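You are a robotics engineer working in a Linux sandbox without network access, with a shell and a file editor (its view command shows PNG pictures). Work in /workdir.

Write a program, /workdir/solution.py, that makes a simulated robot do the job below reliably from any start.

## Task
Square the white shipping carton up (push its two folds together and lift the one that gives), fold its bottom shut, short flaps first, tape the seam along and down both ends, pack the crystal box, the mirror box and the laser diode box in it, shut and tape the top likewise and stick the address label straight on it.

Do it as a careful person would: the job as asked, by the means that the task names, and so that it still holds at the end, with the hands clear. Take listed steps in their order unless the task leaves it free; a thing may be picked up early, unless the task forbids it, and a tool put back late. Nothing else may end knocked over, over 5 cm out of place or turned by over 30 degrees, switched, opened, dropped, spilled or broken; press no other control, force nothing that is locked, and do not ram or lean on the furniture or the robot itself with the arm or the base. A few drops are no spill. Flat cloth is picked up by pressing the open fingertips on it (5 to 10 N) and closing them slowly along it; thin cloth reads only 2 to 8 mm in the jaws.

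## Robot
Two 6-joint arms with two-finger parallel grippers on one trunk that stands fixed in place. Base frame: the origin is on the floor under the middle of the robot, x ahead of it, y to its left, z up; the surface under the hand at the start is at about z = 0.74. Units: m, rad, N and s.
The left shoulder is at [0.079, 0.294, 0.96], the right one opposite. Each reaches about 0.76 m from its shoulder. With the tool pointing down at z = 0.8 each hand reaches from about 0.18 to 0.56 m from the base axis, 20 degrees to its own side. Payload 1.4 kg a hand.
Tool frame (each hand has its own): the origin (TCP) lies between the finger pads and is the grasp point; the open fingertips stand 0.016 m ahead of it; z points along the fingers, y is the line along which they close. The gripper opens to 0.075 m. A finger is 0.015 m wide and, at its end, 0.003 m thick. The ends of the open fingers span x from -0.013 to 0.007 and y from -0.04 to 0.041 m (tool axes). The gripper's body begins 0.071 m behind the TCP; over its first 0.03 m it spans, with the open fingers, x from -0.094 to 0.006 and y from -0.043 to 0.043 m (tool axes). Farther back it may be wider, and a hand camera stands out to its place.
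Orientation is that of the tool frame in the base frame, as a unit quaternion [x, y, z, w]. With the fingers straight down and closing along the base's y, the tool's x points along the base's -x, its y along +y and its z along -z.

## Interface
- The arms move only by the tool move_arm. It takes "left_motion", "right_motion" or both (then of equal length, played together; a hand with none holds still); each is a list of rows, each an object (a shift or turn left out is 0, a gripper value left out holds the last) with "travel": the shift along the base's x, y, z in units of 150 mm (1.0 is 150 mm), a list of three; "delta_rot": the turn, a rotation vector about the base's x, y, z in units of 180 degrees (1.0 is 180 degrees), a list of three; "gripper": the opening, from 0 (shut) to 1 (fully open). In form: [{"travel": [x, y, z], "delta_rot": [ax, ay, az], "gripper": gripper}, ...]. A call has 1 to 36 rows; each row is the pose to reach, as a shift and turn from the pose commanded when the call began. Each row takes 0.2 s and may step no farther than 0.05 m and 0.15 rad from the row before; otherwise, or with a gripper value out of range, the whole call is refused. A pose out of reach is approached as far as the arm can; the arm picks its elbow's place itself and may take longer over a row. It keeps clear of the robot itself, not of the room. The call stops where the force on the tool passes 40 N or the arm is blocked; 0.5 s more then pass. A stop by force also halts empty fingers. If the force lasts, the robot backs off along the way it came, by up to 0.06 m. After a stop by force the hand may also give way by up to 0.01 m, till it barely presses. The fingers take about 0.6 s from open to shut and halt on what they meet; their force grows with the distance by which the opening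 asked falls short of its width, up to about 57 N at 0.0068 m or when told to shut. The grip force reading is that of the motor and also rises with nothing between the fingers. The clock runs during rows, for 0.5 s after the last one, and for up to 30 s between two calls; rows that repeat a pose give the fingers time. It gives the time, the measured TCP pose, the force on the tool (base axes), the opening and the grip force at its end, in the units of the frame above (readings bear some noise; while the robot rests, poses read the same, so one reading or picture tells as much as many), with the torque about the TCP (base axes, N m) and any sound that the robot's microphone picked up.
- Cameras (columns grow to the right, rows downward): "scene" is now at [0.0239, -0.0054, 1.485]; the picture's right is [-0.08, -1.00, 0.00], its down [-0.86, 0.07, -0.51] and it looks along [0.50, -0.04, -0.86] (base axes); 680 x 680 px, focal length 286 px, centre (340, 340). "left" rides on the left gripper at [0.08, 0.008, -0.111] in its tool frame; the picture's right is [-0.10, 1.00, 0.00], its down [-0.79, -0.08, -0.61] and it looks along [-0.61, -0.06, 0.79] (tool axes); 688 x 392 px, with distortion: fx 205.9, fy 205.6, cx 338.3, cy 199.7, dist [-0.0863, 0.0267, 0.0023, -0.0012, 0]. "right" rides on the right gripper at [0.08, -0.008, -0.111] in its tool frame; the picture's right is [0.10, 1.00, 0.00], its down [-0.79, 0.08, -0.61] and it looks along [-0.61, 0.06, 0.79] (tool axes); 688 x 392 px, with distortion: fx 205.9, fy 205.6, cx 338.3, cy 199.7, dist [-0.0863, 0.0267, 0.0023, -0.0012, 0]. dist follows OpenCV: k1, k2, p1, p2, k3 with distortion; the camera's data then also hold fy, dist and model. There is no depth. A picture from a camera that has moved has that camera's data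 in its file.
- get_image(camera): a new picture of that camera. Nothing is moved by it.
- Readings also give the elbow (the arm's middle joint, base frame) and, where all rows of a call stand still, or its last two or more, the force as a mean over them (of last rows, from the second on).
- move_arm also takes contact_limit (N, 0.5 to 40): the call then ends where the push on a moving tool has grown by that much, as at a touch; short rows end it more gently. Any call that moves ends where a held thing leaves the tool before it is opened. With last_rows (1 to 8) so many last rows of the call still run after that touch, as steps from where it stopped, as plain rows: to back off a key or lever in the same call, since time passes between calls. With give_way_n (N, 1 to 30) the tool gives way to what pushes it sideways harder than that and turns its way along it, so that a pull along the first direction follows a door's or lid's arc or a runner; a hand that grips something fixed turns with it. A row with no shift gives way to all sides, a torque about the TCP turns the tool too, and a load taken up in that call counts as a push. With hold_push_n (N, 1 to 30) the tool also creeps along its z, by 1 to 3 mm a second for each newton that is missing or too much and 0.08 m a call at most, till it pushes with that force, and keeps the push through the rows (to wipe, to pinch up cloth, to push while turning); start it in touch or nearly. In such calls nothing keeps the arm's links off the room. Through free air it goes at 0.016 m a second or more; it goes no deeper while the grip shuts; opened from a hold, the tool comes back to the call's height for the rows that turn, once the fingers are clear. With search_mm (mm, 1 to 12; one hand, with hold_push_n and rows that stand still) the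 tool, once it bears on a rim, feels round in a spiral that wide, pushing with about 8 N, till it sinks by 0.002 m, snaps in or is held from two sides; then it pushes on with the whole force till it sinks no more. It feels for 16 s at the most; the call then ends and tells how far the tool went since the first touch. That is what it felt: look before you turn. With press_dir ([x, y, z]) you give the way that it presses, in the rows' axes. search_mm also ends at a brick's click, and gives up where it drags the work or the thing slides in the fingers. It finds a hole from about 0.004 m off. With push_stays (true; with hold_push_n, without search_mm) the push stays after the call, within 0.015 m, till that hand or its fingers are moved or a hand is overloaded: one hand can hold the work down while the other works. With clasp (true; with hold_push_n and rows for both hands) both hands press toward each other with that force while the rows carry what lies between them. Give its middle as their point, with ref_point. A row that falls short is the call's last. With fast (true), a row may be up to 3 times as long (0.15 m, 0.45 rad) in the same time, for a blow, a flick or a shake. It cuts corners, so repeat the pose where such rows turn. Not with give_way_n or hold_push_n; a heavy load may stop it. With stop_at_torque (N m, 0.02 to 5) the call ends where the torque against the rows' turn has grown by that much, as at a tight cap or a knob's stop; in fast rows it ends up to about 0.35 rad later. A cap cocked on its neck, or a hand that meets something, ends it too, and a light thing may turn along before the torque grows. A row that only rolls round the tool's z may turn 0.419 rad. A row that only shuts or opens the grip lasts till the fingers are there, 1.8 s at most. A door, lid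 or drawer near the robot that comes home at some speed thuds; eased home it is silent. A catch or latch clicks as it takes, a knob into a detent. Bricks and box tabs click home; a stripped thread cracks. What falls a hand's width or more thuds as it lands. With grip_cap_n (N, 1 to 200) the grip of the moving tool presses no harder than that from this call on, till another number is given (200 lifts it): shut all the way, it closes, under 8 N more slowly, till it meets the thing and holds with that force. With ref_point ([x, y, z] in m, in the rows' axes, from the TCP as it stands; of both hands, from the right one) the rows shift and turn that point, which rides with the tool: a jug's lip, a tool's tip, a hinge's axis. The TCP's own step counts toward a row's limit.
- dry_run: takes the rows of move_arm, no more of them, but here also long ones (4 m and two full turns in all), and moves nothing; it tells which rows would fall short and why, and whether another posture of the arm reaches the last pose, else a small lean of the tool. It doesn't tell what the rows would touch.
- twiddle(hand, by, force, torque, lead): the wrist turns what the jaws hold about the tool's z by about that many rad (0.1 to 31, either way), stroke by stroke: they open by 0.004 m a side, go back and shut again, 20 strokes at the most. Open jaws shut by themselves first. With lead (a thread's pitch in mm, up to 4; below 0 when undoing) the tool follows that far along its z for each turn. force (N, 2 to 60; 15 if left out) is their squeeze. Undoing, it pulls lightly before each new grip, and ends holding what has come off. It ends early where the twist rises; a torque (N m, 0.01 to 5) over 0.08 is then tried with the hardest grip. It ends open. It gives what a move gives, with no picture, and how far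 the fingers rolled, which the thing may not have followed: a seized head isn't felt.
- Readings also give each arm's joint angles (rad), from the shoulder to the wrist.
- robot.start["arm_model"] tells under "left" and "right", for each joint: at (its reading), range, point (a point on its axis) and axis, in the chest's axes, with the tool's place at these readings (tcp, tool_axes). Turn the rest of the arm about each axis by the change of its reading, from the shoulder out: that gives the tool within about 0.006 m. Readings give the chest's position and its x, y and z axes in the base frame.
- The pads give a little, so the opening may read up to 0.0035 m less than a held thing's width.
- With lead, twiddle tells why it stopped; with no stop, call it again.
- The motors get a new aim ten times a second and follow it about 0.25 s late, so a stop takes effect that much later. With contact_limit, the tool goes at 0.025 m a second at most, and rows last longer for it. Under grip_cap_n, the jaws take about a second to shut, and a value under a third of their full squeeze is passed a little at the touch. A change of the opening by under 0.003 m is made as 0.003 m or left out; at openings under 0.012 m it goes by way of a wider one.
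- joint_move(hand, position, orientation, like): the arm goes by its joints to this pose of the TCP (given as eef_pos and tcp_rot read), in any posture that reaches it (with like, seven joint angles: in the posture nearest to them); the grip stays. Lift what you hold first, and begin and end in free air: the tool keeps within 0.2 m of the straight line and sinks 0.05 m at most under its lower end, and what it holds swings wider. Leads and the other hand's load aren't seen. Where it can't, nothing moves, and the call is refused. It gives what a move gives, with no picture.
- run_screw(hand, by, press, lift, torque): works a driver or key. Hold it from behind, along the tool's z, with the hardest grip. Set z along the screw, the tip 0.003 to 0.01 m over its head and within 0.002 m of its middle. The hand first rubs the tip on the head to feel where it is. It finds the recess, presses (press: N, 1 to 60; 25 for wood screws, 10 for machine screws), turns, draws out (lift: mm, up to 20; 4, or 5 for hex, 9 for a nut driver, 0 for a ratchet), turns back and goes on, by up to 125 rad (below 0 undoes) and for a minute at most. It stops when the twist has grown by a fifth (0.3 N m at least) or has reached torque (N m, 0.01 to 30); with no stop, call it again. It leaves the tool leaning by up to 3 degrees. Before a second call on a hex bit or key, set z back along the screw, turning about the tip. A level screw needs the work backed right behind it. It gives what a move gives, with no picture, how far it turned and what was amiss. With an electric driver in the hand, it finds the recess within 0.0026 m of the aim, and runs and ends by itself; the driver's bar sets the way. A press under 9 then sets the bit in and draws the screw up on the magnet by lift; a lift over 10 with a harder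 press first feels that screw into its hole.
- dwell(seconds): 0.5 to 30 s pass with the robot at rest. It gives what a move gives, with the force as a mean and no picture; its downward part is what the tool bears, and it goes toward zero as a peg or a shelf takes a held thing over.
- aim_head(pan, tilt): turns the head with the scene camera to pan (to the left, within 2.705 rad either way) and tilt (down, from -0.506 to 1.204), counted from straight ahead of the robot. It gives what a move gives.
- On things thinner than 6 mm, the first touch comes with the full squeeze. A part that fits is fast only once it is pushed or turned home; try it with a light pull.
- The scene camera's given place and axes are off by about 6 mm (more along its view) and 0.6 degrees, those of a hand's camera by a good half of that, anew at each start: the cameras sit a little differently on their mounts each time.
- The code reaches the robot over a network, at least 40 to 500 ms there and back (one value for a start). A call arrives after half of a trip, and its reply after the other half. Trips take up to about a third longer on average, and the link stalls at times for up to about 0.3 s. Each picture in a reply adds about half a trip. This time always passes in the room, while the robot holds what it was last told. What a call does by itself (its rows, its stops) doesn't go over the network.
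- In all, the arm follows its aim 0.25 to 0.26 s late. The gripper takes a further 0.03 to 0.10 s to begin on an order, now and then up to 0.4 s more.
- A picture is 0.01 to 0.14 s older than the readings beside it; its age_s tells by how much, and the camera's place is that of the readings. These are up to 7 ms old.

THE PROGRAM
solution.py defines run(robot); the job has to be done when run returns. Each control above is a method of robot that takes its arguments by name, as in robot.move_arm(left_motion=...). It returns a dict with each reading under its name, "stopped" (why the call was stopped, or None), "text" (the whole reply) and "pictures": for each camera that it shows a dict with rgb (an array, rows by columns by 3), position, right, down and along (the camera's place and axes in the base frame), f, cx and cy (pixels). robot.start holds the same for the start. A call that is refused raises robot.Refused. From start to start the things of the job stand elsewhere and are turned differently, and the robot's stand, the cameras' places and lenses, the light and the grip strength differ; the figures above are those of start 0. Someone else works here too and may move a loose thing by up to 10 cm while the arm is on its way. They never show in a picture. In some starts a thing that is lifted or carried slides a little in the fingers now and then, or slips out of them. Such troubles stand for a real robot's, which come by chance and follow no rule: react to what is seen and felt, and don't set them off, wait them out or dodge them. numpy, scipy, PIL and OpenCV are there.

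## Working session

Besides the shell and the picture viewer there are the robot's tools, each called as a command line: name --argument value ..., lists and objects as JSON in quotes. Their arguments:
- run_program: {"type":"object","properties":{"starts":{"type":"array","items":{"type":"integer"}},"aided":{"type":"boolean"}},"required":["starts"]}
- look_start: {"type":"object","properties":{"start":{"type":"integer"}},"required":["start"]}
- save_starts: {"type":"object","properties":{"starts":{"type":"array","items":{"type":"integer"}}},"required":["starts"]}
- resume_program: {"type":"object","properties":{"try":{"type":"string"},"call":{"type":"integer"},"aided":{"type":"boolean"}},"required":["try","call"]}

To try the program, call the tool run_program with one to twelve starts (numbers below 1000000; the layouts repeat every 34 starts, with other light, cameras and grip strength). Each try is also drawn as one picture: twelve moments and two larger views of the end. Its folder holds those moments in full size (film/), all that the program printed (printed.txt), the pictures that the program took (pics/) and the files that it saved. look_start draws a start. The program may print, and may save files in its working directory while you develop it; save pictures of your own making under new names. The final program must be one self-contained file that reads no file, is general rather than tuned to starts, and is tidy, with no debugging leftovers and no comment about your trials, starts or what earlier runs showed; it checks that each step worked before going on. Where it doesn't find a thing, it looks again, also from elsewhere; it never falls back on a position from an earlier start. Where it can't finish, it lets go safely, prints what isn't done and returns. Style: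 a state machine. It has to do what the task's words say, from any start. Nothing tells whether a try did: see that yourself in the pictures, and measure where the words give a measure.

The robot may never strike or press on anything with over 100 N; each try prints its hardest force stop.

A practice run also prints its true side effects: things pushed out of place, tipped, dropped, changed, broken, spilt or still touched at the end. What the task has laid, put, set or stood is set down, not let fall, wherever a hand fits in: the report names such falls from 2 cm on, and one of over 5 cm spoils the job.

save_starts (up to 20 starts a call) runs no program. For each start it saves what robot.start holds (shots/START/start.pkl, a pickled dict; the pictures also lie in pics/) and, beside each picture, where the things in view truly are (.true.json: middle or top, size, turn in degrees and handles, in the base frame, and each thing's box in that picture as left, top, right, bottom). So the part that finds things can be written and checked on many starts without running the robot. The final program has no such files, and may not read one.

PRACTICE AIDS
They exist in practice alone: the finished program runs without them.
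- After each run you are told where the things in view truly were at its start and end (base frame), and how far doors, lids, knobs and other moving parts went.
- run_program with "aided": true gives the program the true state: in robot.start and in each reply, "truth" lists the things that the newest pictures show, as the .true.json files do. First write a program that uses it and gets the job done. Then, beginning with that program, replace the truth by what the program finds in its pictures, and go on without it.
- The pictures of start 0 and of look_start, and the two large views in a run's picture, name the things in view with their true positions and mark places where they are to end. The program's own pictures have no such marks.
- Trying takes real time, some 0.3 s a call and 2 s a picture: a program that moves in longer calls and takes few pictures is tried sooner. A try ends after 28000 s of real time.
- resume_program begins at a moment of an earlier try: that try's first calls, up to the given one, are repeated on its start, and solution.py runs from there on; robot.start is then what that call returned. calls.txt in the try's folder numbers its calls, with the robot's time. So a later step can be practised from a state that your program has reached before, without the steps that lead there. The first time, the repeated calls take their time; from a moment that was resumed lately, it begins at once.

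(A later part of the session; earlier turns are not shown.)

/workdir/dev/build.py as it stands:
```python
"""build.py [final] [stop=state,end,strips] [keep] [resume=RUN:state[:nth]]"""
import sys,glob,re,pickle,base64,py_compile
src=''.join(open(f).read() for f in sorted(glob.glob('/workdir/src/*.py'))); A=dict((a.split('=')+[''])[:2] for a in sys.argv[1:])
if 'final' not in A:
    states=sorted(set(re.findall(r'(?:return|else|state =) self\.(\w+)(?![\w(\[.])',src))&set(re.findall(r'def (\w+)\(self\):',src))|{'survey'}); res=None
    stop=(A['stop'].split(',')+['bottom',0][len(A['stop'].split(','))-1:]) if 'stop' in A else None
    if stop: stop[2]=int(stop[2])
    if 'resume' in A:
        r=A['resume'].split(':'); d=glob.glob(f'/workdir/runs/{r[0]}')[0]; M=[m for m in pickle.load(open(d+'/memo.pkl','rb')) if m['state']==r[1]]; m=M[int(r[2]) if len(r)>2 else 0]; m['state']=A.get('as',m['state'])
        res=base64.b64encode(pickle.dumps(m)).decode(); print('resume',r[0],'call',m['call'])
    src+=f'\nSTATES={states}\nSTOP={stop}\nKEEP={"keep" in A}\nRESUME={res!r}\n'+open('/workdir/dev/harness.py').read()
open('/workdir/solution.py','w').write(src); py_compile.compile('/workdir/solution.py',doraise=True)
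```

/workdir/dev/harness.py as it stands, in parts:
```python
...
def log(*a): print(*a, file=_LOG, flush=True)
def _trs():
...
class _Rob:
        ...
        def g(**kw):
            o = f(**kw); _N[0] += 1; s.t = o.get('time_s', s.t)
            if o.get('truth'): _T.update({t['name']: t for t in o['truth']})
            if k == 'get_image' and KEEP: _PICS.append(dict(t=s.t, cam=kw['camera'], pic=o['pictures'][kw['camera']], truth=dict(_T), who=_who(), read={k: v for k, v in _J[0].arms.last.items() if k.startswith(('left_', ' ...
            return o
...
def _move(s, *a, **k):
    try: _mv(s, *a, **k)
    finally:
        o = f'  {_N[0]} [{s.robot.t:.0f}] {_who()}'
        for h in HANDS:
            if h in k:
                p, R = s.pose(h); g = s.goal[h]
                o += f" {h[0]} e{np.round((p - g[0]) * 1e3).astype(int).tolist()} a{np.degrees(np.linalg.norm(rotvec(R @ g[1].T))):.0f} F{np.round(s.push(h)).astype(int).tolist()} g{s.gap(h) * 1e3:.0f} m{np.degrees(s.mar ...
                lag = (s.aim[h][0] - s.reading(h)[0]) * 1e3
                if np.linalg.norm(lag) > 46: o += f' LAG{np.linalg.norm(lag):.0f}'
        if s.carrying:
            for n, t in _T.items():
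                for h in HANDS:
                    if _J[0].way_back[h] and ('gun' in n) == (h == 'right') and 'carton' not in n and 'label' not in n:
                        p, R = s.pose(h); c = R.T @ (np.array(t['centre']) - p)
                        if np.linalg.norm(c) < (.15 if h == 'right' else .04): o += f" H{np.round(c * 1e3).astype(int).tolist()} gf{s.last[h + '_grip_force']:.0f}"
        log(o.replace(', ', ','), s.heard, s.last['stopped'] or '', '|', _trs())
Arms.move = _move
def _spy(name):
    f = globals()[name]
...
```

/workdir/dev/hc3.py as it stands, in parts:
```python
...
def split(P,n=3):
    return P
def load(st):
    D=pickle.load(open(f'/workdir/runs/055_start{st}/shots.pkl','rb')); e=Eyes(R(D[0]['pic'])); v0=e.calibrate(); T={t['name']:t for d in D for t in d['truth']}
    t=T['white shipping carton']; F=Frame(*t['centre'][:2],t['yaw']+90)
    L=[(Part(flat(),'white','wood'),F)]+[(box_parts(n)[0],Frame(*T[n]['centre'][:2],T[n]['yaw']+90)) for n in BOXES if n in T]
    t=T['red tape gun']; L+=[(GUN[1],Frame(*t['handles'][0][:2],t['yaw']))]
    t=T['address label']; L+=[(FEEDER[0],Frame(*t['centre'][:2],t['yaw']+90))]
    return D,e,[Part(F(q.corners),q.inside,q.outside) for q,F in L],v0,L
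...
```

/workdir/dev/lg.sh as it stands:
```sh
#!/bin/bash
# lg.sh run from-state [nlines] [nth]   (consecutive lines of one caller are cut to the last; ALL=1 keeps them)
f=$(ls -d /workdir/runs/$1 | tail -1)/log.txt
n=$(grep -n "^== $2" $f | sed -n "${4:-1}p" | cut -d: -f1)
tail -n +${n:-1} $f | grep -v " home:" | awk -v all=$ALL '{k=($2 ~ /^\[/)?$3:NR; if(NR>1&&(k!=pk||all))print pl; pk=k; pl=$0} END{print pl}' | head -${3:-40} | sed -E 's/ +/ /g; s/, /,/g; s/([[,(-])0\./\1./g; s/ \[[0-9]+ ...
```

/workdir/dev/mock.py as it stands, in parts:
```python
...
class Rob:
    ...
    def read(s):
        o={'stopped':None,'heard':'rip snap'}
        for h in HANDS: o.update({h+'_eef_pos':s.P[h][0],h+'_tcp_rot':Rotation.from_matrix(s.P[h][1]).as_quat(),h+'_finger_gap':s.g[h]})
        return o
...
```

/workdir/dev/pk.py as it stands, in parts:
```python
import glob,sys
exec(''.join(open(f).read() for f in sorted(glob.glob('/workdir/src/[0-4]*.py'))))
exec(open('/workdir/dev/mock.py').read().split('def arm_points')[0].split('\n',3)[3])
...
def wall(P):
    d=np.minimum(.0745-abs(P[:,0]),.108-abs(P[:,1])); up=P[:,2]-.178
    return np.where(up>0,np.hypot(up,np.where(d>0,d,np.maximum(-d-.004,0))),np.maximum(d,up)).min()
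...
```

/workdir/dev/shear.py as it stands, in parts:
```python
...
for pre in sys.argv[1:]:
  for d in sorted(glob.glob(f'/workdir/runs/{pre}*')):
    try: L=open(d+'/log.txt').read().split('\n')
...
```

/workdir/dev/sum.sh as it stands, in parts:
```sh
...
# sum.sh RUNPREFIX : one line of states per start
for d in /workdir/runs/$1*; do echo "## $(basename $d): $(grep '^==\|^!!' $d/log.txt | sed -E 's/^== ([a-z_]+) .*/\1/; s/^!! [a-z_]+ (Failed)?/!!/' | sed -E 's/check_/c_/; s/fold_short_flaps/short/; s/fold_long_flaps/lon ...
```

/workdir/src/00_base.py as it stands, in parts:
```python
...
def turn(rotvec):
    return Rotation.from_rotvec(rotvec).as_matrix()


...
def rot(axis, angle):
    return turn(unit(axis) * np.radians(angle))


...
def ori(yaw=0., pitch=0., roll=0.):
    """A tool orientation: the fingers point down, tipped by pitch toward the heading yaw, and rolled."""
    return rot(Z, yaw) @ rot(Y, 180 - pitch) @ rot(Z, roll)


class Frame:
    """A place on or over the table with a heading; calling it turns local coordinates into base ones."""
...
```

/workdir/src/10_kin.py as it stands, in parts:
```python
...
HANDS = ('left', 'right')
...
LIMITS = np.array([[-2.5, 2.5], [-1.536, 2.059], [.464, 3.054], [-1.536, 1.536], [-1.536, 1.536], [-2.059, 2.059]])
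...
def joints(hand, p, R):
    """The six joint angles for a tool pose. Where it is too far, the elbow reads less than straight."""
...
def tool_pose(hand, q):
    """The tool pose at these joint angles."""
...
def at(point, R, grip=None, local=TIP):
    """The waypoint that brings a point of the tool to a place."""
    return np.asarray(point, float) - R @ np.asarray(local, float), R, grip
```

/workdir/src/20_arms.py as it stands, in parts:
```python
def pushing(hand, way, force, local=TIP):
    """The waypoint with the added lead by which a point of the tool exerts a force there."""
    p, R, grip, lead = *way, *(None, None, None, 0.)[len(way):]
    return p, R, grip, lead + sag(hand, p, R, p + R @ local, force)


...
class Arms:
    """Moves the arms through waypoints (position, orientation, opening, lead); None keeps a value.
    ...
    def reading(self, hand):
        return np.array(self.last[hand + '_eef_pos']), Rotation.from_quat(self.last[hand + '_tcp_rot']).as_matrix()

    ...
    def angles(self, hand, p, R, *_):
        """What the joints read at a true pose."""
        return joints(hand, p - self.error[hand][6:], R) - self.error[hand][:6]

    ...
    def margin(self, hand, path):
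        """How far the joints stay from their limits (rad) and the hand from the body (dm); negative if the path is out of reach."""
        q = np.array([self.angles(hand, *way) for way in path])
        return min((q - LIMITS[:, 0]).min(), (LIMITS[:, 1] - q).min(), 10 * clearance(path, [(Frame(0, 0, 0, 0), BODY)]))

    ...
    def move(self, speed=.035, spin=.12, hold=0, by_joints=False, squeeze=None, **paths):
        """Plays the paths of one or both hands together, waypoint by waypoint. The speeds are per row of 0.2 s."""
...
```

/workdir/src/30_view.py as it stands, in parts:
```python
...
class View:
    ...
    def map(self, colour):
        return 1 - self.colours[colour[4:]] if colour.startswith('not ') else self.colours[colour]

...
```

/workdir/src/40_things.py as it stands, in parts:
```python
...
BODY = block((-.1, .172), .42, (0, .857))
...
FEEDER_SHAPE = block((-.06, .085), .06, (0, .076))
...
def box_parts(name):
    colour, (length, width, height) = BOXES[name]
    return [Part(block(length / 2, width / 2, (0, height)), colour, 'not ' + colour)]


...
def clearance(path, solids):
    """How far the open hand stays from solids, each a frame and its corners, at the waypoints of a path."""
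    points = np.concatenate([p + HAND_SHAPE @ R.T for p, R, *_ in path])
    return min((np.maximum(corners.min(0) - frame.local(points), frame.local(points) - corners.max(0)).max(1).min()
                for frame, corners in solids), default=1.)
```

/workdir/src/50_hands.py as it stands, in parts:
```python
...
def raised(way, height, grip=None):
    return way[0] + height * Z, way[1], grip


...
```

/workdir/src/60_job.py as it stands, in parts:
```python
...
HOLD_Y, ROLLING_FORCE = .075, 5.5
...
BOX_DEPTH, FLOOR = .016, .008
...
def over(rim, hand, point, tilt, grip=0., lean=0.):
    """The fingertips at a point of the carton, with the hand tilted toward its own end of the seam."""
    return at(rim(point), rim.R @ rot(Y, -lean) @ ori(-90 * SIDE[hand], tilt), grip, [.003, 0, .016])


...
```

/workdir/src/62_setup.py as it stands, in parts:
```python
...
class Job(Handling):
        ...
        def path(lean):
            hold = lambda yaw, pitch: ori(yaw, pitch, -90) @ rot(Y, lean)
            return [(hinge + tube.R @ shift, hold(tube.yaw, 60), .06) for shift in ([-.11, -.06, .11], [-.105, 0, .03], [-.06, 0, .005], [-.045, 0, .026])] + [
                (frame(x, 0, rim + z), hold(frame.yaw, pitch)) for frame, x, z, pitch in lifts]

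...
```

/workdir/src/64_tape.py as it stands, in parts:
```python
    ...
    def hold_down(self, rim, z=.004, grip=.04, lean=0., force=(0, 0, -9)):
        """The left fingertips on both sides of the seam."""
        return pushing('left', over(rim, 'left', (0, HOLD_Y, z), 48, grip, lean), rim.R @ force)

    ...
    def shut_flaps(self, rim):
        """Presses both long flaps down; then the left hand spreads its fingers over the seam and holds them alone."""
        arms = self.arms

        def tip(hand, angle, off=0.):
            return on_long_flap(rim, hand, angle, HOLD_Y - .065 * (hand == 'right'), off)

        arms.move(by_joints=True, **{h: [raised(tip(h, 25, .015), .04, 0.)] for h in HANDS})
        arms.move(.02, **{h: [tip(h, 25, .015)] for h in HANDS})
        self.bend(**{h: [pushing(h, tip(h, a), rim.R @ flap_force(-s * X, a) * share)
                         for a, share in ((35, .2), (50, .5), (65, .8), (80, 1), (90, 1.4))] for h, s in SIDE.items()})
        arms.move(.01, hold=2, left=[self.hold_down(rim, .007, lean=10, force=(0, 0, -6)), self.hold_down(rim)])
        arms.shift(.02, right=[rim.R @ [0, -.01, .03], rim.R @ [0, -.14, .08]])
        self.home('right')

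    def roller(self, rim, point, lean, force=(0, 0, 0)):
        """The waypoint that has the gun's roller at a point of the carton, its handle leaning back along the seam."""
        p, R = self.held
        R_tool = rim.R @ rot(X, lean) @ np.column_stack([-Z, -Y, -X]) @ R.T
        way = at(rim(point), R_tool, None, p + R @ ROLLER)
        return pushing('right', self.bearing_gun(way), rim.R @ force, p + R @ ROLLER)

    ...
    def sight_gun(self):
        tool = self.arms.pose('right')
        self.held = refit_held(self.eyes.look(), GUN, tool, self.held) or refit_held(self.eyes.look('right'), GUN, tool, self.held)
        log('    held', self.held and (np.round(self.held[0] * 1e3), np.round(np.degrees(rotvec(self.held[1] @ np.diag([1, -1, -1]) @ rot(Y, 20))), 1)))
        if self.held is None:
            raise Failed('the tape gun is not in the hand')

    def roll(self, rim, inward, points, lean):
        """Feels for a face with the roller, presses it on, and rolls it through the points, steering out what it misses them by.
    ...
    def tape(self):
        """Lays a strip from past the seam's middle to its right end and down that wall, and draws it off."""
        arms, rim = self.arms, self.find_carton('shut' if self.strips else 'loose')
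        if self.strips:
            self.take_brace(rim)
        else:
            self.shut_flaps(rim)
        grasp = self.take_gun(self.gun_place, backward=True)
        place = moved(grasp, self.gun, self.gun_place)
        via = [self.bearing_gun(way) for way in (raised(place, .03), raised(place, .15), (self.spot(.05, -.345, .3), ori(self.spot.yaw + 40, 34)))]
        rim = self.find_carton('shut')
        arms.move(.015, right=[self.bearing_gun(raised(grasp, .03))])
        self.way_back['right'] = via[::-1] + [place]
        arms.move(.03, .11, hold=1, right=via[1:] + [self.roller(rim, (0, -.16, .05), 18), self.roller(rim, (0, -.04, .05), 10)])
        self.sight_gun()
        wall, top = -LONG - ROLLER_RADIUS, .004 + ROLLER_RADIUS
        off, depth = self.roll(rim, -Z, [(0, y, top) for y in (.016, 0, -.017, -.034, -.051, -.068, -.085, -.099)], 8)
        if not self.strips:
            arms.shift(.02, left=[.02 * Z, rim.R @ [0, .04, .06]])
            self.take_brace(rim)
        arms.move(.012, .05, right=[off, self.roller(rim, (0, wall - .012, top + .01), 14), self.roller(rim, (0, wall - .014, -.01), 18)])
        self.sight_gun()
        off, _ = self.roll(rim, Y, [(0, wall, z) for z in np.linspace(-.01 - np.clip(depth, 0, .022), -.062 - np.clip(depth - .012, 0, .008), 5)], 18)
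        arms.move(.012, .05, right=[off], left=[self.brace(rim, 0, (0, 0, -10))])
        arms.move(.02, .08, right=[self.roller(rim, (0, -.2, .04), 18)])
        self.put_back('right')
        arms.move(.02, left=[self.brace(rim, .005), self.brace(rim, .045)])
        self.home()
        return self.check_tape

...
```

```bash
cd /workdir; ls runs/105_start46/pics/*right.png | tail -n +6 | xargs -n1 basename | tr '\n' ' '; cat > dev/tile.py <<'EOF'
import sys,cv2,numpy as np
# tile.py out cols scale file[:x0,y0,x1,y1] ...
out,cols,sc=sys.argv[1],int(sys.argv[2]),float(sys.argv[3]); I=[]
for a in sys.argv[4:]:
    f,_,c=a.partition(':'); im=cv2.imread(f)
    if c: x0,y0,x1,y1=map(int,c.split(',')); im=im[y0:y1,x0:x1]
    I.append(cv2.resize(im,None,fx=sc,fy=sc,interpolation=cv2.INTER_CUBIC if sc>1 else cv2.INTER_AREA))
h,w=max(i.shape[0] for i in I),max(i.shape[1] for i in I); I=[cv2.copyMakeBorder(i,0,h-i.shape[0],0,w-i.shape[1],0) for i in I]
I+=[I[0]*0]*(-len(I)%cols); cv2.imwrite(out,np.vstack([np.hstack(I[k:k+cols]) for k in range(0,len(I),cols)]))
EOF
```

```text
035_right.png 061_right.png 231_right.png 284_right.png 296_right.png 344_right.png 356_right.png 403_right.png 415_right.png 461_right.png 473_right.png 519_right.png 540_right.png 583_right.png 591_right.png 634_right.png 642_right.png 685_right.png 693_right.png 736_right.png 744_right.png 787_right.png 795_right.png 838_right.png 846_right.png 889_right.png 897_right.png 940_right.png 
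```

```bash
cd /workdir; P=runs/105_start46/pics; python3 dev/tile.py /tmp/a.png 3 1 $P/284_right.png:170,0,520,260 $P/344_right.png:170,0,520,260 $P/519_right.png:170,0,520,260; grep -n "check_tape:" runs/105_start46/log.txt | cut -c1-30 | head -6
```

```text
269:  248 [484] check_tape:140
270:  250 [489] home:801<check
351:  306 [603] check_tape:140
352:  308 [608] home:801<check
433:  364 [722] check_tape:140
434:  366 [726] home:801<check
```

View /tmp/a.png

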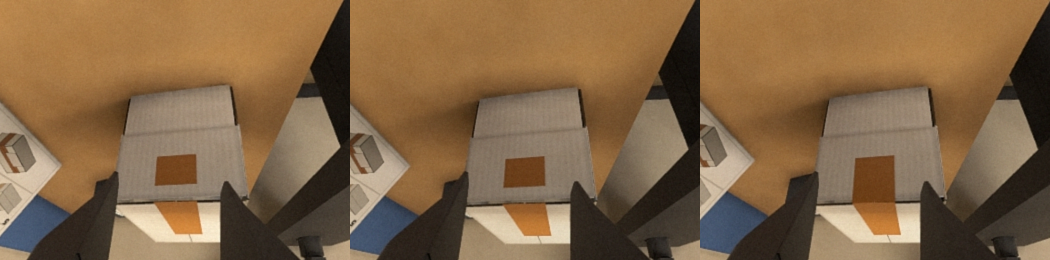

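```bash
cd /workdir; cat > dev/wall.py <<'EOF'
import sys,glob,re
exec(''.join(open(f).read() for f in sorted(glob.glob('/workdir/src/[0-4]*.py'))))
ROLLER=np.array([.2345,-.0325,.029]); num=lambda s:[float(x) for x in re.findall(r'-?\d+\.?\d*',s)]
rows=[]
for pre in sys.argv[1:]:
  for d in sorted(glob.glob(f'/workdir/runs/{pre}*')):
    T=open(d+'/log.txt').read()
    for blk in re.split(r'^== tape ',T,flags=re.M)[1:]:
        H=[];top=[];wall=[];res=''
        for l in blk.split('\n'):
            if l.startswith('    held (') : v=num(l); R=turn(np.radians(v[3:6]))@np.linalg.inv(np.diag([1,-1,-1])@rot(Y,20)); H.append((np.array(v[:3])/1e3+R@ROLLER,R))
            if l.startswith('    roll'): v=num(l); (top if v[1]>-105 and not wall and not (v[2]<0 and v[1]<-100) else wall).append(v)
            if l.startswith('!! tape'): res+=l[15:45]
            if l.startswith('    taped'): res+=' %.2f %.2f'%tuple(num(l)); break
        if not wall: continue
        dz=0
        if len(H)>1: dz=((rot(X,18)@np.column_stack([-Z,-Y,-X])@H[1][1].T)@(H[1][0]-H[0][0]))[2]*1e3
        zs=[w[2]+w[6] for w in wall if w[3]>=2][:3]
        est=[z-dz+top[-1][7] for z in zs]
        rows.append((est[0],f"{d[14:]} {blk[:3]} depth {top[-1][7]:.0f} dz {dz:.0f} z {zs} est {np.round(est).tolist()} wd {wall[-1][7]:.0f} {res}"))
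for _,r in sorted(rows): print(r.replace('.0,',',').replace('.0]',']').replace('start',''))
EOF
python3 dev/wall.py 102 105
```

```text
105_46 bot depth 20 dz 13 z [-32, -29, -27] est [-25, -22, -20] wd 22  1.00 0.50
105_46 bot depth 20 dz 13 z [-30, -30, -26] est [-23, -23, -19] wd 18  1.00 0.50
105_46 bot depth 20 dz 11 z [-32, -30, -26] est [-23, -21, -17] wd 20  1.00 0.50
105_46 bot depth 20 dz 12 z [-31, -30, -26] est [-23, -22, -18] wd 19  1.00 0.50
105_46 bot depth 20 dz 11 z [-31, -29, -25] est [-22, -20, -16] wd 19  1.00 0.50
105_46 bot depth 19 dz 12 z [-29, -28, -25] est [-22, -21, -18] wd 19  1.00 0.50
105_46 bot depth 19 dz 11 z [-29, -28, -24] est [-21, -20, -16] wd 19  1.00 0.50
105_46 bot depth 20 dz 12 z [-29, -28, -24] est [-21, -20, -16] wd 20  1.00 0.50
105_46 bot depth 20 dz 11 z [-29, -28, -25] est [-20, -19, -16] wd 18  1.00 0.50
105_46 bot depth 19 dz 10 z [-29, -28, -25] est [-20, -19, -16] wd 20  1.00 0.50
105_46 bot depth 18 dz 10 z [-26, -25, -23] est [-18, -17, -15] wd 19  1.00 0.50
105_46 bot depth 18 dz 8 z [-28, -27, -23] est [-18, -17, -13] wd 17  1.00 1.00
105_92 bot depth 15 dz 7 z [-26] est [-18] wd 2 'the arm was stopped (stopped  1.00 1.00
105_48 bot depth 19 dz 8 z [-29, -28, -25] est [-18, -17, -14] wd 13  1.00 1.00
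105_83 bot depth 16 dz 7 z [-26, -25, -22] est [-17, -16, -13] wd 15  1.00 1.00
105_92 bot depth 13 dz 6 z [-24, -23, -19] est [-17, -16, -12] wd 15  1.00 0.48
105_48 bot depth 18 dz 7 z [-28, -27, -25] est [-17, -16, -14] wd 16  1.00 1.00
105_46 bot depth 18 dz 8 z [-26, -26, -22] est [-16, -16, -12] wd 16 'the arm was stopped (right ha 1.00 0.50
105_48 bot depth 17 dz 6 z [-26, -24, -22] est [-15, -13, -11] wd 17  0.00 0.50
105_92 bot depth 13 dz 5 z [-23, -22, -19] est [-15, -14, -11] wd 15  1.00 1.00
105_83 bot depth 14 dz 5 z [-24, -24, -20] est [-15, -15, -11] wd 18  1.00 1.00
105_83 top depth 15 dz 6 z [-23, -22, -20] est [-14, -13, -11] wd 18  1.00 1.00
105_83 top depth 13 dz 4 z [-23, -23, -20] est [-14, -14, -11] wd 14  1.00 1.00
105_48 top depth 17 dz 4 z [-26, -24, -22] est [-13, -11, -9] wd 14  1.00 1.00
105_60 bot depth 14 dz 3 z [-24, -23, -21] est [-13, -12, -10] wd 16  1.00 1.00
105_60 bot depth 13 dz 2 z [-23, -22, -19] est [-12, -11, -8] wd 15  1.00 1.00
105_60 top depth 15 dz 2 z [-25, -24, -22] est [-12, -11, -9] wd 14  1.00 1.00
105_92 top depth 11 dz 1 z [-22, -21, -18] est [-12, -11, -8] wd 16  1.00 1.00
105_48 top depth 16 dz 2 z [-25, -25, -21] est [-11, -11, -7] wd 12  1.00 1.00
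105_92 top depth 10 dz 1 z [-19, -17, -15] est [-10, -8, -6] wd 18  1.00 1.00
105_60 top depth 15 dz -0 z [-24, -24, -21] est [-9, -9, -6] wd 14  1.00 1.00
102_37 top depth 17 dz 10 z [-11, -11, -7] est [-4, -4, -0] wd 20  1.00 1.00
102_39 bot depth 18 dz 9 z [-13, -12, -9] est [-4, -3, -0] wd 16  1.00 1.00
102_39 bot depth 18 dz 10 z [-12, -11, -8] est [-4, -3, 0] wd 16  1.00 1.00
102_37 bot depth 16 dz 8 z [-11, -10, -7] est [-3, -2, 1] wd 19  1.00 1.00
102_37 bot depth 22 dz 12 z [-12, -11, -7] est [-2, -1, 3] wd 20  1.00 1.00
102_35 bot depth 12 dz 3 z [-11, -10, -7] est [-2, -1, 2] wd 14  1.00 1.00
102_37 top depth 18 dz 7 z [-13, -11, -7] est [-2, 0, 4] wd 17  1.00 1.00
102_35 bot depth 10 dz 1 z [-11, -10, -8] est [-2, -1, 1] wd 14  1.00 1.00
102_40 bot depth 16 dz 6 z [-12, -11, -8] est [-2, -1, 2] wd 14  1.00 1.00
102_39 top depth 17 dz 4 z [-14, -13, -10] est [-1, -0, 3] wd 13  1.00 1.00
102_40 top depth 17 dz 5 z [-12, -11, -9] est [-0, 1, 3] wd 14  1.00 1.00
102_35 top depth 7 dz -3 z [-10, -10, -7] est [-0, -0, 3] wd 17  1.00 1.00
102_40 bot depth 15 dz 2 z [-13, -12, -8] est [0, 1, 5] wd 12  1.00 1.00
102_39 top depth 17 dz 3 z [-13, -12, -9] est [1, 2, 5] wd 14  1.00 1.00
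102_35 top depth 14 dz 2 z [-10, -11, -8] est [2, 1, 4] wd 12  1.00 1.00
102_40 top depth 17 dz 5 z [-10, -11, -8] est [2, 1, 4] wd 14  1.00 1.00
102_35 top depth 15 dz 1 z [-9, 8] est [5, 22] wd 32 'the roller has left its track 1.00 0.50
102_39 top depth 18 dz 5 z [-8, -5, 13] est [5, 8, 26] wd 97 'the roller has left its track 1.00 0.50
102_35 top depth 14 dz -0 z [1, 5] est [15, 19] wd 72 'the roller has left its track 1.00 0.50
102_35 top depth 12 dz -2 z [2, 4] est [16, 18] wd 77 'the roller has left its track 1.00 0.50
```

```bash
cd /workdir; for r in 92 46; do grep -B7 -m1 '^!! tape' runs/105_start$r/log.txt | sed -E 's/ +/ /g; s/, /,/g; s/([[,(-])0\./\1./g; s/ \[[0-9]+\] [a-z_]+:/ :/; s/bab=.*//' | cut -c1-190; done; ALL=1 dev/lg.sh 105_start48 tape 76 1 | tail -60 | grep -v '^ [0-9]' | cut -c1-100; ls runs/105_start48/pics/*right.png | xargs -n1 basename | tr '\n' ' '
```

```text
 210 :1360<tape:1393 l e[0,10,-7] a2 F[0,-2,-8] g60 m37 r e[3,2,4] a1 F[-2,0,4] g22 m45 H[81,-16,28] gf54 | C[.337,-.071,.866] y-93 t90 w88 
 roll [ 0. -136. -25.] 0 [ 1. -1. -.] -12.0 [-6. -3. -4.] 
 211 :1360<tape:1393 l e[0,9,-7] a2 F[0,-4,-8] g60 m37 r e[3,7,3] a3 F[-3,1,4] g22 m45 H[81,-18,28] gf53 | C[.337,-.071,.866] y-93 t90 w88 
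 roll [ 0. -136. -25.] 1.5 [-3. 0. 3.] 0.0 [-4. -3. -6.] 
 212 :1360<tape:1393 l e[0,9,-6] a2 F[0,-4,-8] g60 m37 r e[3,1,4] a1 F[-2,3,4] g22 m45 H[80,-19,28] gf53 | C[.337,-.071,.866] y-93 t90 w88 
 roll [ 0. -124. -25.] 2 [ 2. 0. -1.] 2.0 [-5. -3. -6.] 
 213 :1360<tape:1393 l e[0,0,0] a0 F[0,0,0] g60 m37 r e[0,0,0] a0 F[0,0,0] g22 m44 H[80,-18,27] gf53 rip,snap stopped in row 2 (right hand): the arm was blocked; the commanded pose is now th
!! tape Failed('the arm was stopped (stopped in row 2 (right hand): the arm was blocked; the commanded pose is now the measured one)')
 232 :1360<tape:1393 l e[2,-2,-4] a1 F[0,-5,-6] g60 m47 r e[4,0,9] a3 F[-1,9,3] g22 m46 LAG59 H[75,-22,33] gf50 | C[.345,-.08,.866] y-89 t90 w90 
 roll [ 0. -108. -68.] 5.5 [ 1. 0. -1.] 16.0 [-10. -6. -12.] 
 233 :1394 l e[3,3,-6] a2 F[0,0,-9] g61 m47 LAG53 r e[2,1,0] a1 F[-2,0,4] g22 m46 H[77,-14,33] gf50 snap | C[.345,-.08,.866] y-89 t90 w90 
 234 :1395 r e[2,0,0] a1 F[-1,0,3] g22 m49 H[78,-16,35] gf50 | C[.345,-.08,.866] y-89 t90 w90 
 235 :860<tape:1396 r e[-4,-4,5] a2 F[0,-1,3] g22 m38 H[80,-13,40] gf50 | C[.345,-.08,.866] y-89 t90 w90 
 236 :862<tape:1396 r e[-6,-4,6] a3 F[1,0,-2] g22 m38 H[82,-13,32] gf50 | C[.345,-.08,.866] y-89 t90 w90 
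 237 :842<put_back:863 r e[0,0,0] a0 F[0,0,0] g44 m37 | C[.345,-.08,.866] y-89 t90 w90 
!! tape Failed('the arm was stopped (right hand out of reach,approached as far as the arm can)')
 held (array([-8.,2.,27.]),array([ 0.1,.6,-.1]))
 roll [ 0. 16. 28.] 0 [5. 1. 2.] -12.0 [-5. -1. -2.] 
 roll [ 0. 16. 28.] 0 [2. 1. 1.] -12.0 [-7. -3. -4.] 
 roll [ 0. 16. 28.] 1.5 [-1. -5. 0.] -11.0 [-7. 0. -4.] 
 roll [ 0. 16. 27.] 2 [-. -3. 0.] -10.0 [-6. 2. -4.] 
 roll [ 0. 16. 27.] 3.5 [-7. -8. 0.] -2.0 [-2. 6. -4.] 
 roll [ 0. 16. 19.] 5.5 [-21. -14. 0.] 13.0 [11. 15. -4.] 
 roll [. 0. 3.] 5.5 [ 4. -. 0.] 15.0 [ 8. 15. -4.] 
 roll [ 0. -17. 1.] 5.5 [ 4. 15. 0.] 16.0 [ 6. 6. -4.] 
 roll [ 0. -34. 1.] 5.5 [ 2. 22. 0.] 16.0 [ 4. -7. -4.] 
 roll [ 0. -51. 0.] 5.5 [ 1. 11. 0.] 16.0 [ 4. -14. -4.] 
 roll [ 0. -68. 0.] 5.5 [1. 6. 0.] 17.0 [ 3. -18. -4.] 
 roll [ 0. -85. -.] 5.5 [. 4. 0.] 17.0 [ 3. -20. -4.] 
 roll [ 0. -99. -.] 5.5 [-1. -1. 0.] 17.0 [ 4. -19. -4.] 
 held (array([-10.,2.,24.]),array([-.4,5.9,1.1]))
 roll [ 0. -136. -27.] 0 [ 4. -1. 2.] -12.0 [-4. 1. -2.] 
 roll [ 0. -136. -27.] 0 [ 1. -1. 1.] -12.0 [-6. 2. -3.] 
 roll [ 0. -136. -27.] 1.5 [-2. 0. 3.] -.0 [-4. 2. -5.] 
 roll [ 0. -124. -27.] 2 [2. 0. 1.] 3.0 [-6. 2. -6.] 
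 roll [ 0. -121. -27.] 3.5 [2. 0. 3.] 9.0 [-7. 2. -7.] rip
 roll [ 0. -115. -27.] 5.5 [2. 0. 5.] 14.0 [ -8. 2. -10.] 
 roll [ 0. -110. -37.] 5.5 [4. 0. 3.] 16.0 [-10. 2. -12.] 
 roll [ 0. -108. -47.] 5.5 [4. 0. 2.] 16.0 [-13. 2. -13.] rip
 roll [ 0. -108. -57.] 5.5 [2. 0. 1.] 17.0 [-14. 2. -14.] 
 roll [ 0. -107. -67.] 5.5 [1. 0. 0.] 17.0 [-14. 2. -14.] 
== check_tape bottom call 296 t 528 | C[.338,-.053,.866] y-92 t90 w89 bab=52 leb=88 rib=88 frb=52
000_right.png 051_right.png 054_right.png 056_right.png 059_right.png 061_right.png 136_right.png 286_right.png 334_right.png 346_right.png 393_right.png 414_right.png 457_right.png 637_right.png 683_right.png 704_right.png 747_right.png 753_right.png 
```

```bash
cd /workdir; cl() { sed -E 's/ +/ /g; s/, /,/g; s/([[,(-])0\./\1./g; s/ \[[0-9]+\] [a-z_]+:/ :/; s/<[a-z_]+:[0-9]+//; s/\| C.*//' | cut -c1-190; }; ALL=1 dev/lg.sh 105_start48 tape 44 1 | tail -30 | grep '^ [0-9]' | cl; echo; ALL=1 dev/lg.sh 105_start48 tape 44 2 | tail -30 | grep '^ [0-9]' | cl | head -9; for r in 83 48; do grep -B4 -m1 '^!! make_room.*reach' runs/105_start$r/log.txt | cl; done; sed -n '236,239p' runs/105_start46/calls.txt | cut -c1-200
```

```text
 258 :1382 r e[-3,-5,-2] F[0,1,6] g22 H[84,-18,28] gf60 
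 259 :1384 r e[6,-1,1] F[-3,0,4] g22 H[80,-16,25] gf60 
 261 :1360 r e[3,-2,1] F[-1,0,4] g22 H[79,-16,26] gf60 
 262 :1360 r e[5,0,3] F[-2,0,4] g22 H[80,-17,26] gf61 
 263 :1360 r e[4,-3,2] F[-2,0,2] g22 H[80,-15,25] gf60 
 264 :1360 r e[3,-4,3] F[-1,0,1] g22 H[79,-16,25] gf60 
 265 :1360 r e[1,-5,-3] F[-1,0,0] g22 H[79,-16,25] gf60 
 266 :1360 r e[-7,-9,-9] F[3,0,-3] g22 H[78,-17,25] gf60 
 267 :1360 r e[-4,-8,4] F[3,1,-4] g22 H[80,-14,17] gf60 
 268 :1360 r e[-2,1,4] F[2,-1,-3] g22 H[80,-13,17] gf60 
 269 :1360 r e[-1,8,0] F[0,-2,-2] g22 H[80,-12,17] gf60 
 270 :1360 r e[0,9,0] F[0,-2,-2] g22 H[80,-12,16] gf60 
 271 :1360 r e[0,10,0] F[-1,-3,-2] g22 H[80,-12,16] gf60 
 272 :1360 r e[1,10,0] F[-1,-3,-2] g22 H[80,-12,17] gf60 
 273 :1360 r e[-1,8,0] F[0,-2,-2] g22 H[79,-12,17] gf60 
 274 :1389 l e[-3,1,-6] F[0,1,2] g40 H[79,-12,17] gf59 

 316 :1382 r e[-3,-4,-2] F[0,0,6] g22 H[84,-18,30] gf60 
 317 :1384 r e[4,1,3] F[-2,0,4] g22 H[79,-17,27] gf59 
 319 :1360 r e[3,-1,2] F[-1,0,4] g22 H[80,-16,28] gf60 
 320 :1360 r e[4,1,1] F[-2,0,4] g22 H[79,-17,28] gf60 
 321 :1360 r e[0,-2,-11] F[-2,0,4] g22 H[79,-16,27] gf60 
 322 :1360 r e[-2,-4,-7] F[0,0,2] g22 H[79,-16,27] gf60 
 323 :1360 r e[0,-3,3] F[0,0,-1] g22 H[78,-16,28] gf60 rip 
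 324 :1360 r e[2,-4,2] F[-2,0,-3] g22 H[78,-14,27] gf60 
 325 :1360 r e[2,1,2] F[-2,-1,-3] g22 H[78,-13,27] gf60 rip 
 35 :823 l e[1,2,1] a0 F[0,0,-1] g75 m21 
 36 :824 l e[1,0,2] a0 F[0,0,-2] g75 m10 
 ? refine (.227,.189,77.5) T(.314,-.025,22.0)
 38 :829 l e[0,0,0] a0 F[0,0,0] g75 m5 
!! make_room Failed('the arm was stopped (left hand out of reach,approached as far as the arm can)')
 86 :823 l e[-1,3,1] a1 F[0,0,-1] g75 m21 
 87 :824 l e[1,1,1] a0 F[0,0,-1] g75 m8 
 ? refine (.223,.036,65.8) T(.347,-.098,12.0)
 89 :829 l e[0,0,0] a0 F[0,0,0] g75 m4 
!! make_room Failed('the arm was stopped (left hand out of reach,approached as far as the arm can)')
236 461.0 s move_arm
237 462.9 s move_arm
238 463.8 s move_arm
239 465.4 s move_arm
```

```bash
cd /workdir; ALL=1 dev/lg.sh 105_start48 tape 44 1 | grep '^ [0-9]' | sed -E 's/ H\[.*gf[0-9]+//; s/ C\[[^]]*\]//; s/ t90//' | cut -c1-150 | head -20
```

```text
 245 :1325 l e[-2,4,-2] F[0,-1,0] g0 r e[-1,-4,1] F[0,1,-1] g0 m5 | y-88 w88 bab=53 leb=88 rib=88 frb=40
 246 :1326 l e[1,1,1] F[0,-1,-1] g0 r e[1,-3,-4] F[0,0,1] g0 m17 | y-88 w88 bab=53 leb=88 rib=88 frb=40
 247 :1236 l e[-9,4,-2] F[1,-1,-7] g0 r e[-2,-8,-2] F[0,1,-7] g0 | y-88 w89 bab=90 leb=90 rib=90 frb=90
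 248 :1329 l e[-7,8,-4] F[1,-1,-10] g40 LAG55 | y-88 w89 bab=90 leb=90 rib=90 frb=90 bat=6 frt=-4
 249 :1330 r e[0,-2,-2] F[0,0,1] g0 m-1 | y-88 w89 bab=73 leb=90 rib=90 frb=90 bat=5 frt=-3
 252 :823 r e[0,-2,-1] F[0,1,1] g75 | y-88 w89 bab=72 leb=90 rib=90 frb=90 bat=5 frt=-3
 253 :824 r e[0,-2,0] F[0,1,0] g75 | y-88 w89 bab=72 leb=90 rib=90 frb=90 bat=5 frt=-3
 255 :829 r e[3,-2,0] F[0,1,0] g52 | y-88 w89 bab=72 leb=90 rib=90 frb=90 bat=5 frt=-3
 256 :830 r e[1,-1,0] F[0,0,0] g22 | y-88 w89 bab=72 leb=90 rib=90 frb=90 bat=5 frt=-3
 258 :1382 r e[-3,-5,-2] F[0,1,6] g22 | y-88 w89 bab=72 leb=90 rib=90 frb=90 bat=5 frt=-3
 259 :1384 r e[6,-1,1] F[-3,0,4] g22 | y-88 w89 bab=71 leb=90 rib=90 frb=90 bat=5 frt=-3
 261 :1360 r e[3,-2,1] F[-1,0,4] g22 | y-88 w89 bab=71 leb=90 rib=90 frb=90 bat=5 frt=-3
 262 :1360 r e[5,0,3] F[-2,0,4] g22 | y-88 w89 bab=71 leb=90 rib=90 frb=90 bat=5 frt=-3
 263 :1360 r e[4,-3,2] F[-2,0,2] g22 | y-88 w89 bab=71 leb=90 rib=90 frb=90 bat=5 frt=-3
 264 :1360 r e[3,-4,3] F[-1,0,1] g22 | y-88 w89 bab=71 leb=90 rib=90 frb=90 bat=5 frt=-3
 265 :1360 r e[1,-5,-3] F[-1,0,0] g22 | y-88 w89 bab=78 leb=90 rib=90 frb=90 bat=5 frt=-3
 266 :1360 r e[-7,-9,-9] F[3,0,-3] g22 | y-88 w89 bab=86 leb=90 rib=90 frb=90 bat=5
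 267 :1360 r e[-4,-8,4] F[3,1,-4] g22 | y-88 w89 bab=86 leb=90 rib=90 frb=90 bat=7 frt=-5
 268 :1360 r e[-2,1,4] F[2,-1,-3] g22 | y-88 w89 bab=86 leb=90 rib=90 frb=90 bat=6 frt=-4
 269 :1360 r e[-1,8,0] F[0,-2,-2] g22 | y-88 w89 bab=86 leb=90 rib=90 frb=90 bat=6 frt=-3
```

```bash
cd /workdir; python3 - <<'EOF'
import sys; sys.path.insert(0,'dev'); from ed import *
s=open('dev/harness.py').read()
s=s.replace("        log(o.replace(', ', ','), s.heard, s.last['stopped'] or '', '|', _trs())","""        log(o.replace(', ', ','), s.heard, s.last['stopped'] or '', '|', _trs())
        for kk, vv in s.last.items():
            if 'out of reach' in kk: log('   OOR', kk[:5], vv, [(np.round(s.reading(h)[0], 3).tolist(), np.round(s.last[h + '_joint angles'], 2).tolist()) for h in HANDS if h in kk])""")
open('dev/harness.py','w').write(s)
sub('''        self.sight_gun()
        off, _ = self.roll(rim, Y, [(0, wall, z) for z in np.linspace(-.01 - np.clip(depth, 0, .022), -.062 - np.clip(depth - .012, 0, .008), 5)], 18)''',
'''        off, _ = self.roll(rim, Y, [(0, wall, z - depth) for z in (-.007, -.02, -.033, -.046, -.056)], 18)''')
sub('self.roller(rim, (0, wall - .014, -.01), 18)])','self.roller(rim, (0, wall - .014, -.005 - depth), 18)])')
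sub('''        arms.move(.01, hold=2, left=[self.hold_down(rim, .007, lean=10, force=(0, 0, -6)), self.hold_down(rim)])
''','''        arms.move(.01, left=[pushing('left', over(rim, 'left', (-.018, HOLD_Y, .004), 48, 0., 15), -6 * Z)])
        arms.move(.008, hold=2, left=[self.hold_down(rim, .009, lean=15, force=(0, 0, -6)), self.hold_down(rim)])
''')
EOF
python3 dev/build.py resume=105_start83:make_room stop=turn_gun
```

```text
resume 105_start83 call 32
```

resume_program --try "105_start83" --call 32 --aided true

```text
start 83: the program ran to its end; ended at 107 s after 28 calls; force stops 0; side effects: none; picture: runs/106_start83/film.png
truly, at the start (base frame, m): white shipping carton middle [0.314, -0.025, 0.742], turned -68.0 degrees; crystal box middle [0.375, 0.176, 0.757], turned -33.0 degrees; white shipping carton inside top [0.272, -0.042, 0.818], turned -68.0 degrees; mirror box middle [0.252, 0.403, 0.757], turned 21.0 degrees; laser diode box middle [0.23, 0.186, 0.755], turned 171.0 degrees; address label middle [0.412, 0.32, 0.815], turned -95.0 degrees; white shipping carton left wall middle [0.301, 0.008, 0.748], turned to 2.0 degrees (shut 90.0, open 0.0); white shipping carton left bottom flap middle [0.222, -0.024, 0.748], turned to 0.0 degrees (shut 90.0, open 0.0); white shipping carton front bottom flap middle [0.231, -0.058, 0.742], turned to 0.0 degrees (shut 90.0, open 0.0); white shipping carton left top flap middle [0.379, 0.039, 0.748], turned to 0.0 degrees (shut 90.0, open 0.0); white shipping carton front top flap middle [0.396, 0.008, 0.742], turned to 0.0 degrees (shut 90.0, open 0.0); white shipping carton back wall middle [0.369, -0.164, 0.751], turned to 178.0 degrees (shut 90.0, open 0.0); white shipping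 carton back bottom flap middle [0.287, -0.197, 0.751], turned to 0.0 degrees (shut 90.0, open 0.0); label feeder middle [0.437, 0.318, 0.777], turned -95.0 degrees; white shipping carton back top flap middle [0.452, -0.131, 0.751], turned to 0.0 degrees (shut 90.0, open 0.0); red tape gun middle [0.342, -0.363, 0.769], turned -10.0 degrees
truly, at the end (base frame, m): white shipping carton middle [0.314, -0.025, 0.742], turned -68.0 degrees; crystal box middle [0.357, 0.187, 0.757], turned -111.0 degrees; white shipping carton inside top [0.272, -0.042, 0.818], turned -68.0 degrees; mirror box middle [0.252, 0.403, 0.757], turned 21.0 degrees; laser diode box middle [0.23, 0.186, 0.755], turned 171.0 degrees; address label middle [0.412, 0.32, 0.815], turned -95.0 degrees; label feeder middle [0.437, 0.318, 0.777], turned -95.0 degrees; red tape gun middle [0.342, -0.363, 0.769], turned -10.0 degrees; white shipping carton right bottom flap middle [0.303, -0.228, 0.744], turned to -0.0 degrees (shut 90.0, open 0.0); white shipping carton back bottom flap middle [0.287, -0.197, 0.751], turned to 0.0 degrees (shut 90.0, open 0.0); white shipping carton left top flap middle [0.379, 0.039, 0.748], turned to 0.0 degrees (shut 90.0, open 0.0); white shipping carton left wall middle [0.301, 0.008, 0.748], turned to 2.0 degrees (shut 90.0, open 0.0); white shipping carton left bottom flap middle [0.222, -0.024, 0.748], turned to 0.0 degrees (shut 90.0, open 0.0); white shipping carton front top flap middle [0.396, 0.008, 0.742], turned to 0.0 degrees (shut 90.0, open 0.0); white shipping carton back wall middle [0.369, -0.164, 0.751], turned to 178.0 degrees (shut 90.0, open 0.0); white shipping carton front bottom flap middle [0.231, -0.058, 0.742], turned to 0.0 degrees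 (shut 90.0, open 0.0)
truly, parts that move: white shipping carton left wall turns from 90 (shut) to 0 (open) degrees: 2 at the start, 2 to 2 on the way, 2 at the end; white shipping carton left bottom flap turns from 90 (shut) to 0 (open) degrees: 0 at the start, 0 to 0 on the way, 0 at the end; white shipping carton front bottom flap turns from 90 (shut) to 0 (open) degrees: 0 at the start, 0 to 0 on the way, 0 at the end; white shipping carton left top flap turns from 90 (shut) to 0 (open) degrees: 0 at the start, 0 to 0 on the way, 0 at the end; white shipping carton front top flap turns from 90 (shut) to 0 (open) degrees: 0 at the start, 0 to 0 on the way, 0 at the end; white shipping carton back wall turns from 90 (shut) to 0 (open) degrees: 178 at the start, 178 to 178 on the way, 178 at the end; white shipping carton back bottom flap turns from 90 (shut) to 0 (open) degrees: 0 at the start, 0 to 0 on the way, 0 at the end; white shipping carton back top flap turns from 90 (shut) to 0 (open) degrees: 0 at the start, 0 to 0 on the way, 0 at the end
make_room: the arm was stopped (left hand out of reach, approached as far as the arm can)
The job is at its end.
```

```bash
cd /workdir; dev/lg.sh '106*' make_room 22 | sed 's/| C.*//' | cut -c1-400; grep OOR runs/106*/log.txt; grep END runs/106*/log.txt | cut -c40-
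```

```text
== make_room bottom call 32 t 57 | 
 ? find_box laser diode box (.231,.186,77.4) T(.314,-.025,22.0)
 35 :823 l e[1,2,1] F[0,0,-1] g75 
 36 :824 l e[1,0,2] F[0,0,-2] g75 m10 
 ? refine (.227,.188,77.2) T(.314,-.025,22.0)
 38 :829 l e[0,0,0] F[0,0,0] g75 m4 
 OOR left row 6 (row 6: the arm would meet the robot's body; short by 0.008 m and 0.0 rad) [([.23,.188,.794],[.64,.16,.0,2.47,.56,1.41,-1.09])]
!! make_room Failed('the arm was stopped (left hand out of reach,approached as far as the arm can)')
 39 :851 r e[0,0,0] F[0,0,0] g75 m13 
 40 :854 r e[0,0,0] F[0,0,0] g75 m13 
 41 :856 r e[-1,3,0] a15 F[0,0,-2] g75 m-13 
 43 :851 l e[0,0,0] F[0,0,0] g75 m4 
 44 :854 l e[0,0,0] F[0,0,0] g75 m4 
 45 :856 l e[0,-1,-3] F[0,0,3] g75 m19 
== make_room bottom call 46 t 81 
 ? find_box crystal box (.374,.175,55.1) T(.314,-.025,22.0)
 49 :823 l e[-4,-2,-3] F[0,0,1] g75 
 50 :824 l e[1,-3,2] F[0,0,-1] g75 
 ? refine (.373,.174,56.9) T(.314,-.025,22.0)
 52 :829 l e[2,-2,1] F[0,0,-1] g70 
 53 :830 l e[0,-1,-1] F[0,0,1] g40 
 54 :1029 l e[-1,0,-5] F[0,0,3] g40 H[-3,-1,17] gf13 
   OOR left  row 6 (row 6: the arm would meet the robot's body; short by 0.008 m and 0.0 rad) [([0.23, 0.188, 0.794], [0.64, 0.16, 0.0, 2.47, 0.56, 1.41, -1.09])]
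{'left': [0.9, 1.3, -0.2, 1.5, -1.7, 3.6, 5.8, -0.6, 1.2], 'right': [0.1, -0.5, 1.6, 0.1, -0.5, 0.2, 9.9, 1.7, -1.2]}
```

```bash
cd /workdir; cat > /tmp/c.py <<'EOF'
import glob
exec(''.join(open(f).read() for f in sorted(glob.glob('/workdir/src/[0-9]*.py'))))
for bx in (Frame(.229,.187,77.4),Frame(.224,.036,66)):
  print(bx.pose)
  for angle in (0,180):
    for side in range(5):
        o=[]
        for ahead in range(5):
            R=bx.R@rot(Z,angle); g=at(bx(0,0,.03-BOX_DEPTH),R@rot(X,9*(side-2))@ori(0,8+9*(ahead-2)))
            q=joints('left',*g[:2]); D=np.r_[q-LIMITS[:,0],LIMITS[:,1]-q]
            o.append(f"{np.degrees(D.min()):4.0f}{['sw','li','el','pi','ya','ro'][D.argmin()%6]} {clearance([g],[(Frame(0,0,0,0),BODY)])*1e3:3.0f}")
        print(angle,side,'|'.join(o))
EOF
python3 /tmp/c.py
```

```text
[ 0.229  0.187 77.4  ]
0 0    3el -22|   4el -25|   6ro -27|  -6ro -28| -18ro -29
0 1   12el -14|  12el -17|   9ro -19|  -1ro -21| -11ro -22
0 2   21el  -4|  20ro  -6|  12ro  -9|   3ro -11|  -6ro -13
0 3   28ro   8|  21ro   5|  14ro   2|   7ro  -0|  -1ro  -3
0 4   28ro  18|  22ro  17|  16ro  15|  10ro  12|   3ro   8
180 0   44pi  15|  46el  16|  43el  17|  41el  17|  36ro  18
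180 1   42el   3|  38el   7|  34el   9|  31el  11|  30el  13
180 2   35el  -8|  29el  -6|  25el  -3|  22el   0|  20el   3
180 3   28el -19|  22el -18|  17el -12|  13el  -9|  11el  -6
180 4   22el -27|  15el -29|   9el -22|   4el -17|   2el -16
[2.24e-01 3.60e-02 6.60e+01]
0 0    3ro -21|  -3ro -26| -10ro -30| -17ro -33| -26ro -38
0 1    5ro -13|  -1ro -18|  -7ro -22| -13ro -26| -20ro -30
0 2    7ro  -4|   2ro  -8|  -4ro -13|  -9ro -17| -15ro -22
0 3    8ro   7|   4ro   2|  -0ro  -2|  -5ro  -7| -10ro -13
0 4   10ro  14|   7ro  14|   3ro  10|  -1ro   4|  -5ro  -3
180 0   27pi -10|  34pi  -0|  40pi  10|  45pi  12|  51pi  13
180 1   37pi -21|  45pi -12|  51pi  -1|  56el   5|  51el  11
180 2   47pi -31|  55pi -18|  52el -11|  46el  -6|  41el  -1
180 3   57pi -41|  51el -25|  44el -21|  37el -17|  32el -13
180 4   52el -49|  44el -35|  36el -29|  29el -27|  24el -23
```

```bash
cd /workdir; cat > /tmp/c.py <<'EOF'
import glob,pickle
exec(''.join(open(f).read() for f in sorted(glob.glob('/workdir/src/[0-9]*.py'))))
m=pickle.load(open(glob.glob('runs/106*/memo.pkl')[0],'rb'))[0]
a=Arms.__new__(Arms); vars(a).update(m['arms'])
bx=Frame(.231,.186,77.4); F=lambda v:Frame(*v[1:])
solids=[(F(m['job']['label']),FEEDER_SHAPE)]+[(F(f),box_parts(n)[0].corners) for n,f in m['job']['boxes'].items() if 'laser' not in n]
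for angle in (0,180):
    for side in range(5):
        o=[]
        for ahead in range(5):
            R=bx.R@rot(Z,angle); g=at(bx(0,0,.03-BOX_DEPTH),R@rot(X,9*(side-2))@ori(0,8+9*(ahead-2)))
            P=[g,raised(g,.06)]; cmd=[tool_pose('left',a.angles('left',*w)) for w in P]
            o.append(f"{a.margin('left',P)/.1:4.1f} {clearance(P,solids)/.008:4.1f} {clearance(cmd,[(Frame(0,0,0,0),BODY)])*1e3:3.0f}")
        print(angle,side,'|'.join(o))
EOF
python3 /tmp/c.py
```

```text
0 0 -2.0  8.1 -17|-2.3  8.0 -19|-2.5  8.0 -21|-2.6  7.7 -23|-4.0  7.1 -24
0 1 -1.2  7.2  -9|-1.5  7.4 -12|-1.7  7.2 -14|-1.9  6.8 -16|-2.8  6.2 -17
0 2 -0.2  6.2   0|-0.4  6.3  -2|-0.7  6.1  -4|-0.9  5.6  -7|-1.8  5.0  -9
0 3  1.0  4.9  11| 0.7  4.9   9| 0.4  4.7   6| 0.2  4.3   3|-0.9  4.4   0
0 4  2.0  3.6  23| 1.9  3.4  21| 1.7  3.2  18| 1.0  2.9  15|-0.1  4.1  11
180 0  1.7  3.3  14| 1.8  3.5  17| 1.9  4.1  18| 1.9  4.7  19| 2.0  5.4  19
180 1  0.5  4.9   2| 0.9  4.9   5| 1.1  5.1   8| 1.3  5.6  10| 1.5  6.0  12
180 2 -0.6  6.2 -10|-0.4  6.3  -7|-0.1  6.2  -4| 0.2  6.7  -1| 0.5  5.3   2
180 3 -1.7  7.4 -19|-1.6  7.4 -17|-1.2  7.2 -13|-0.7  7.3 -10|-0.4  4.7  -7
180 4 -2.5  7.7 -28|-2.7  7.7 -27|-2.2  7.8 -21|-1.5  6.5 -17|-1.4  4.0 -13
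```

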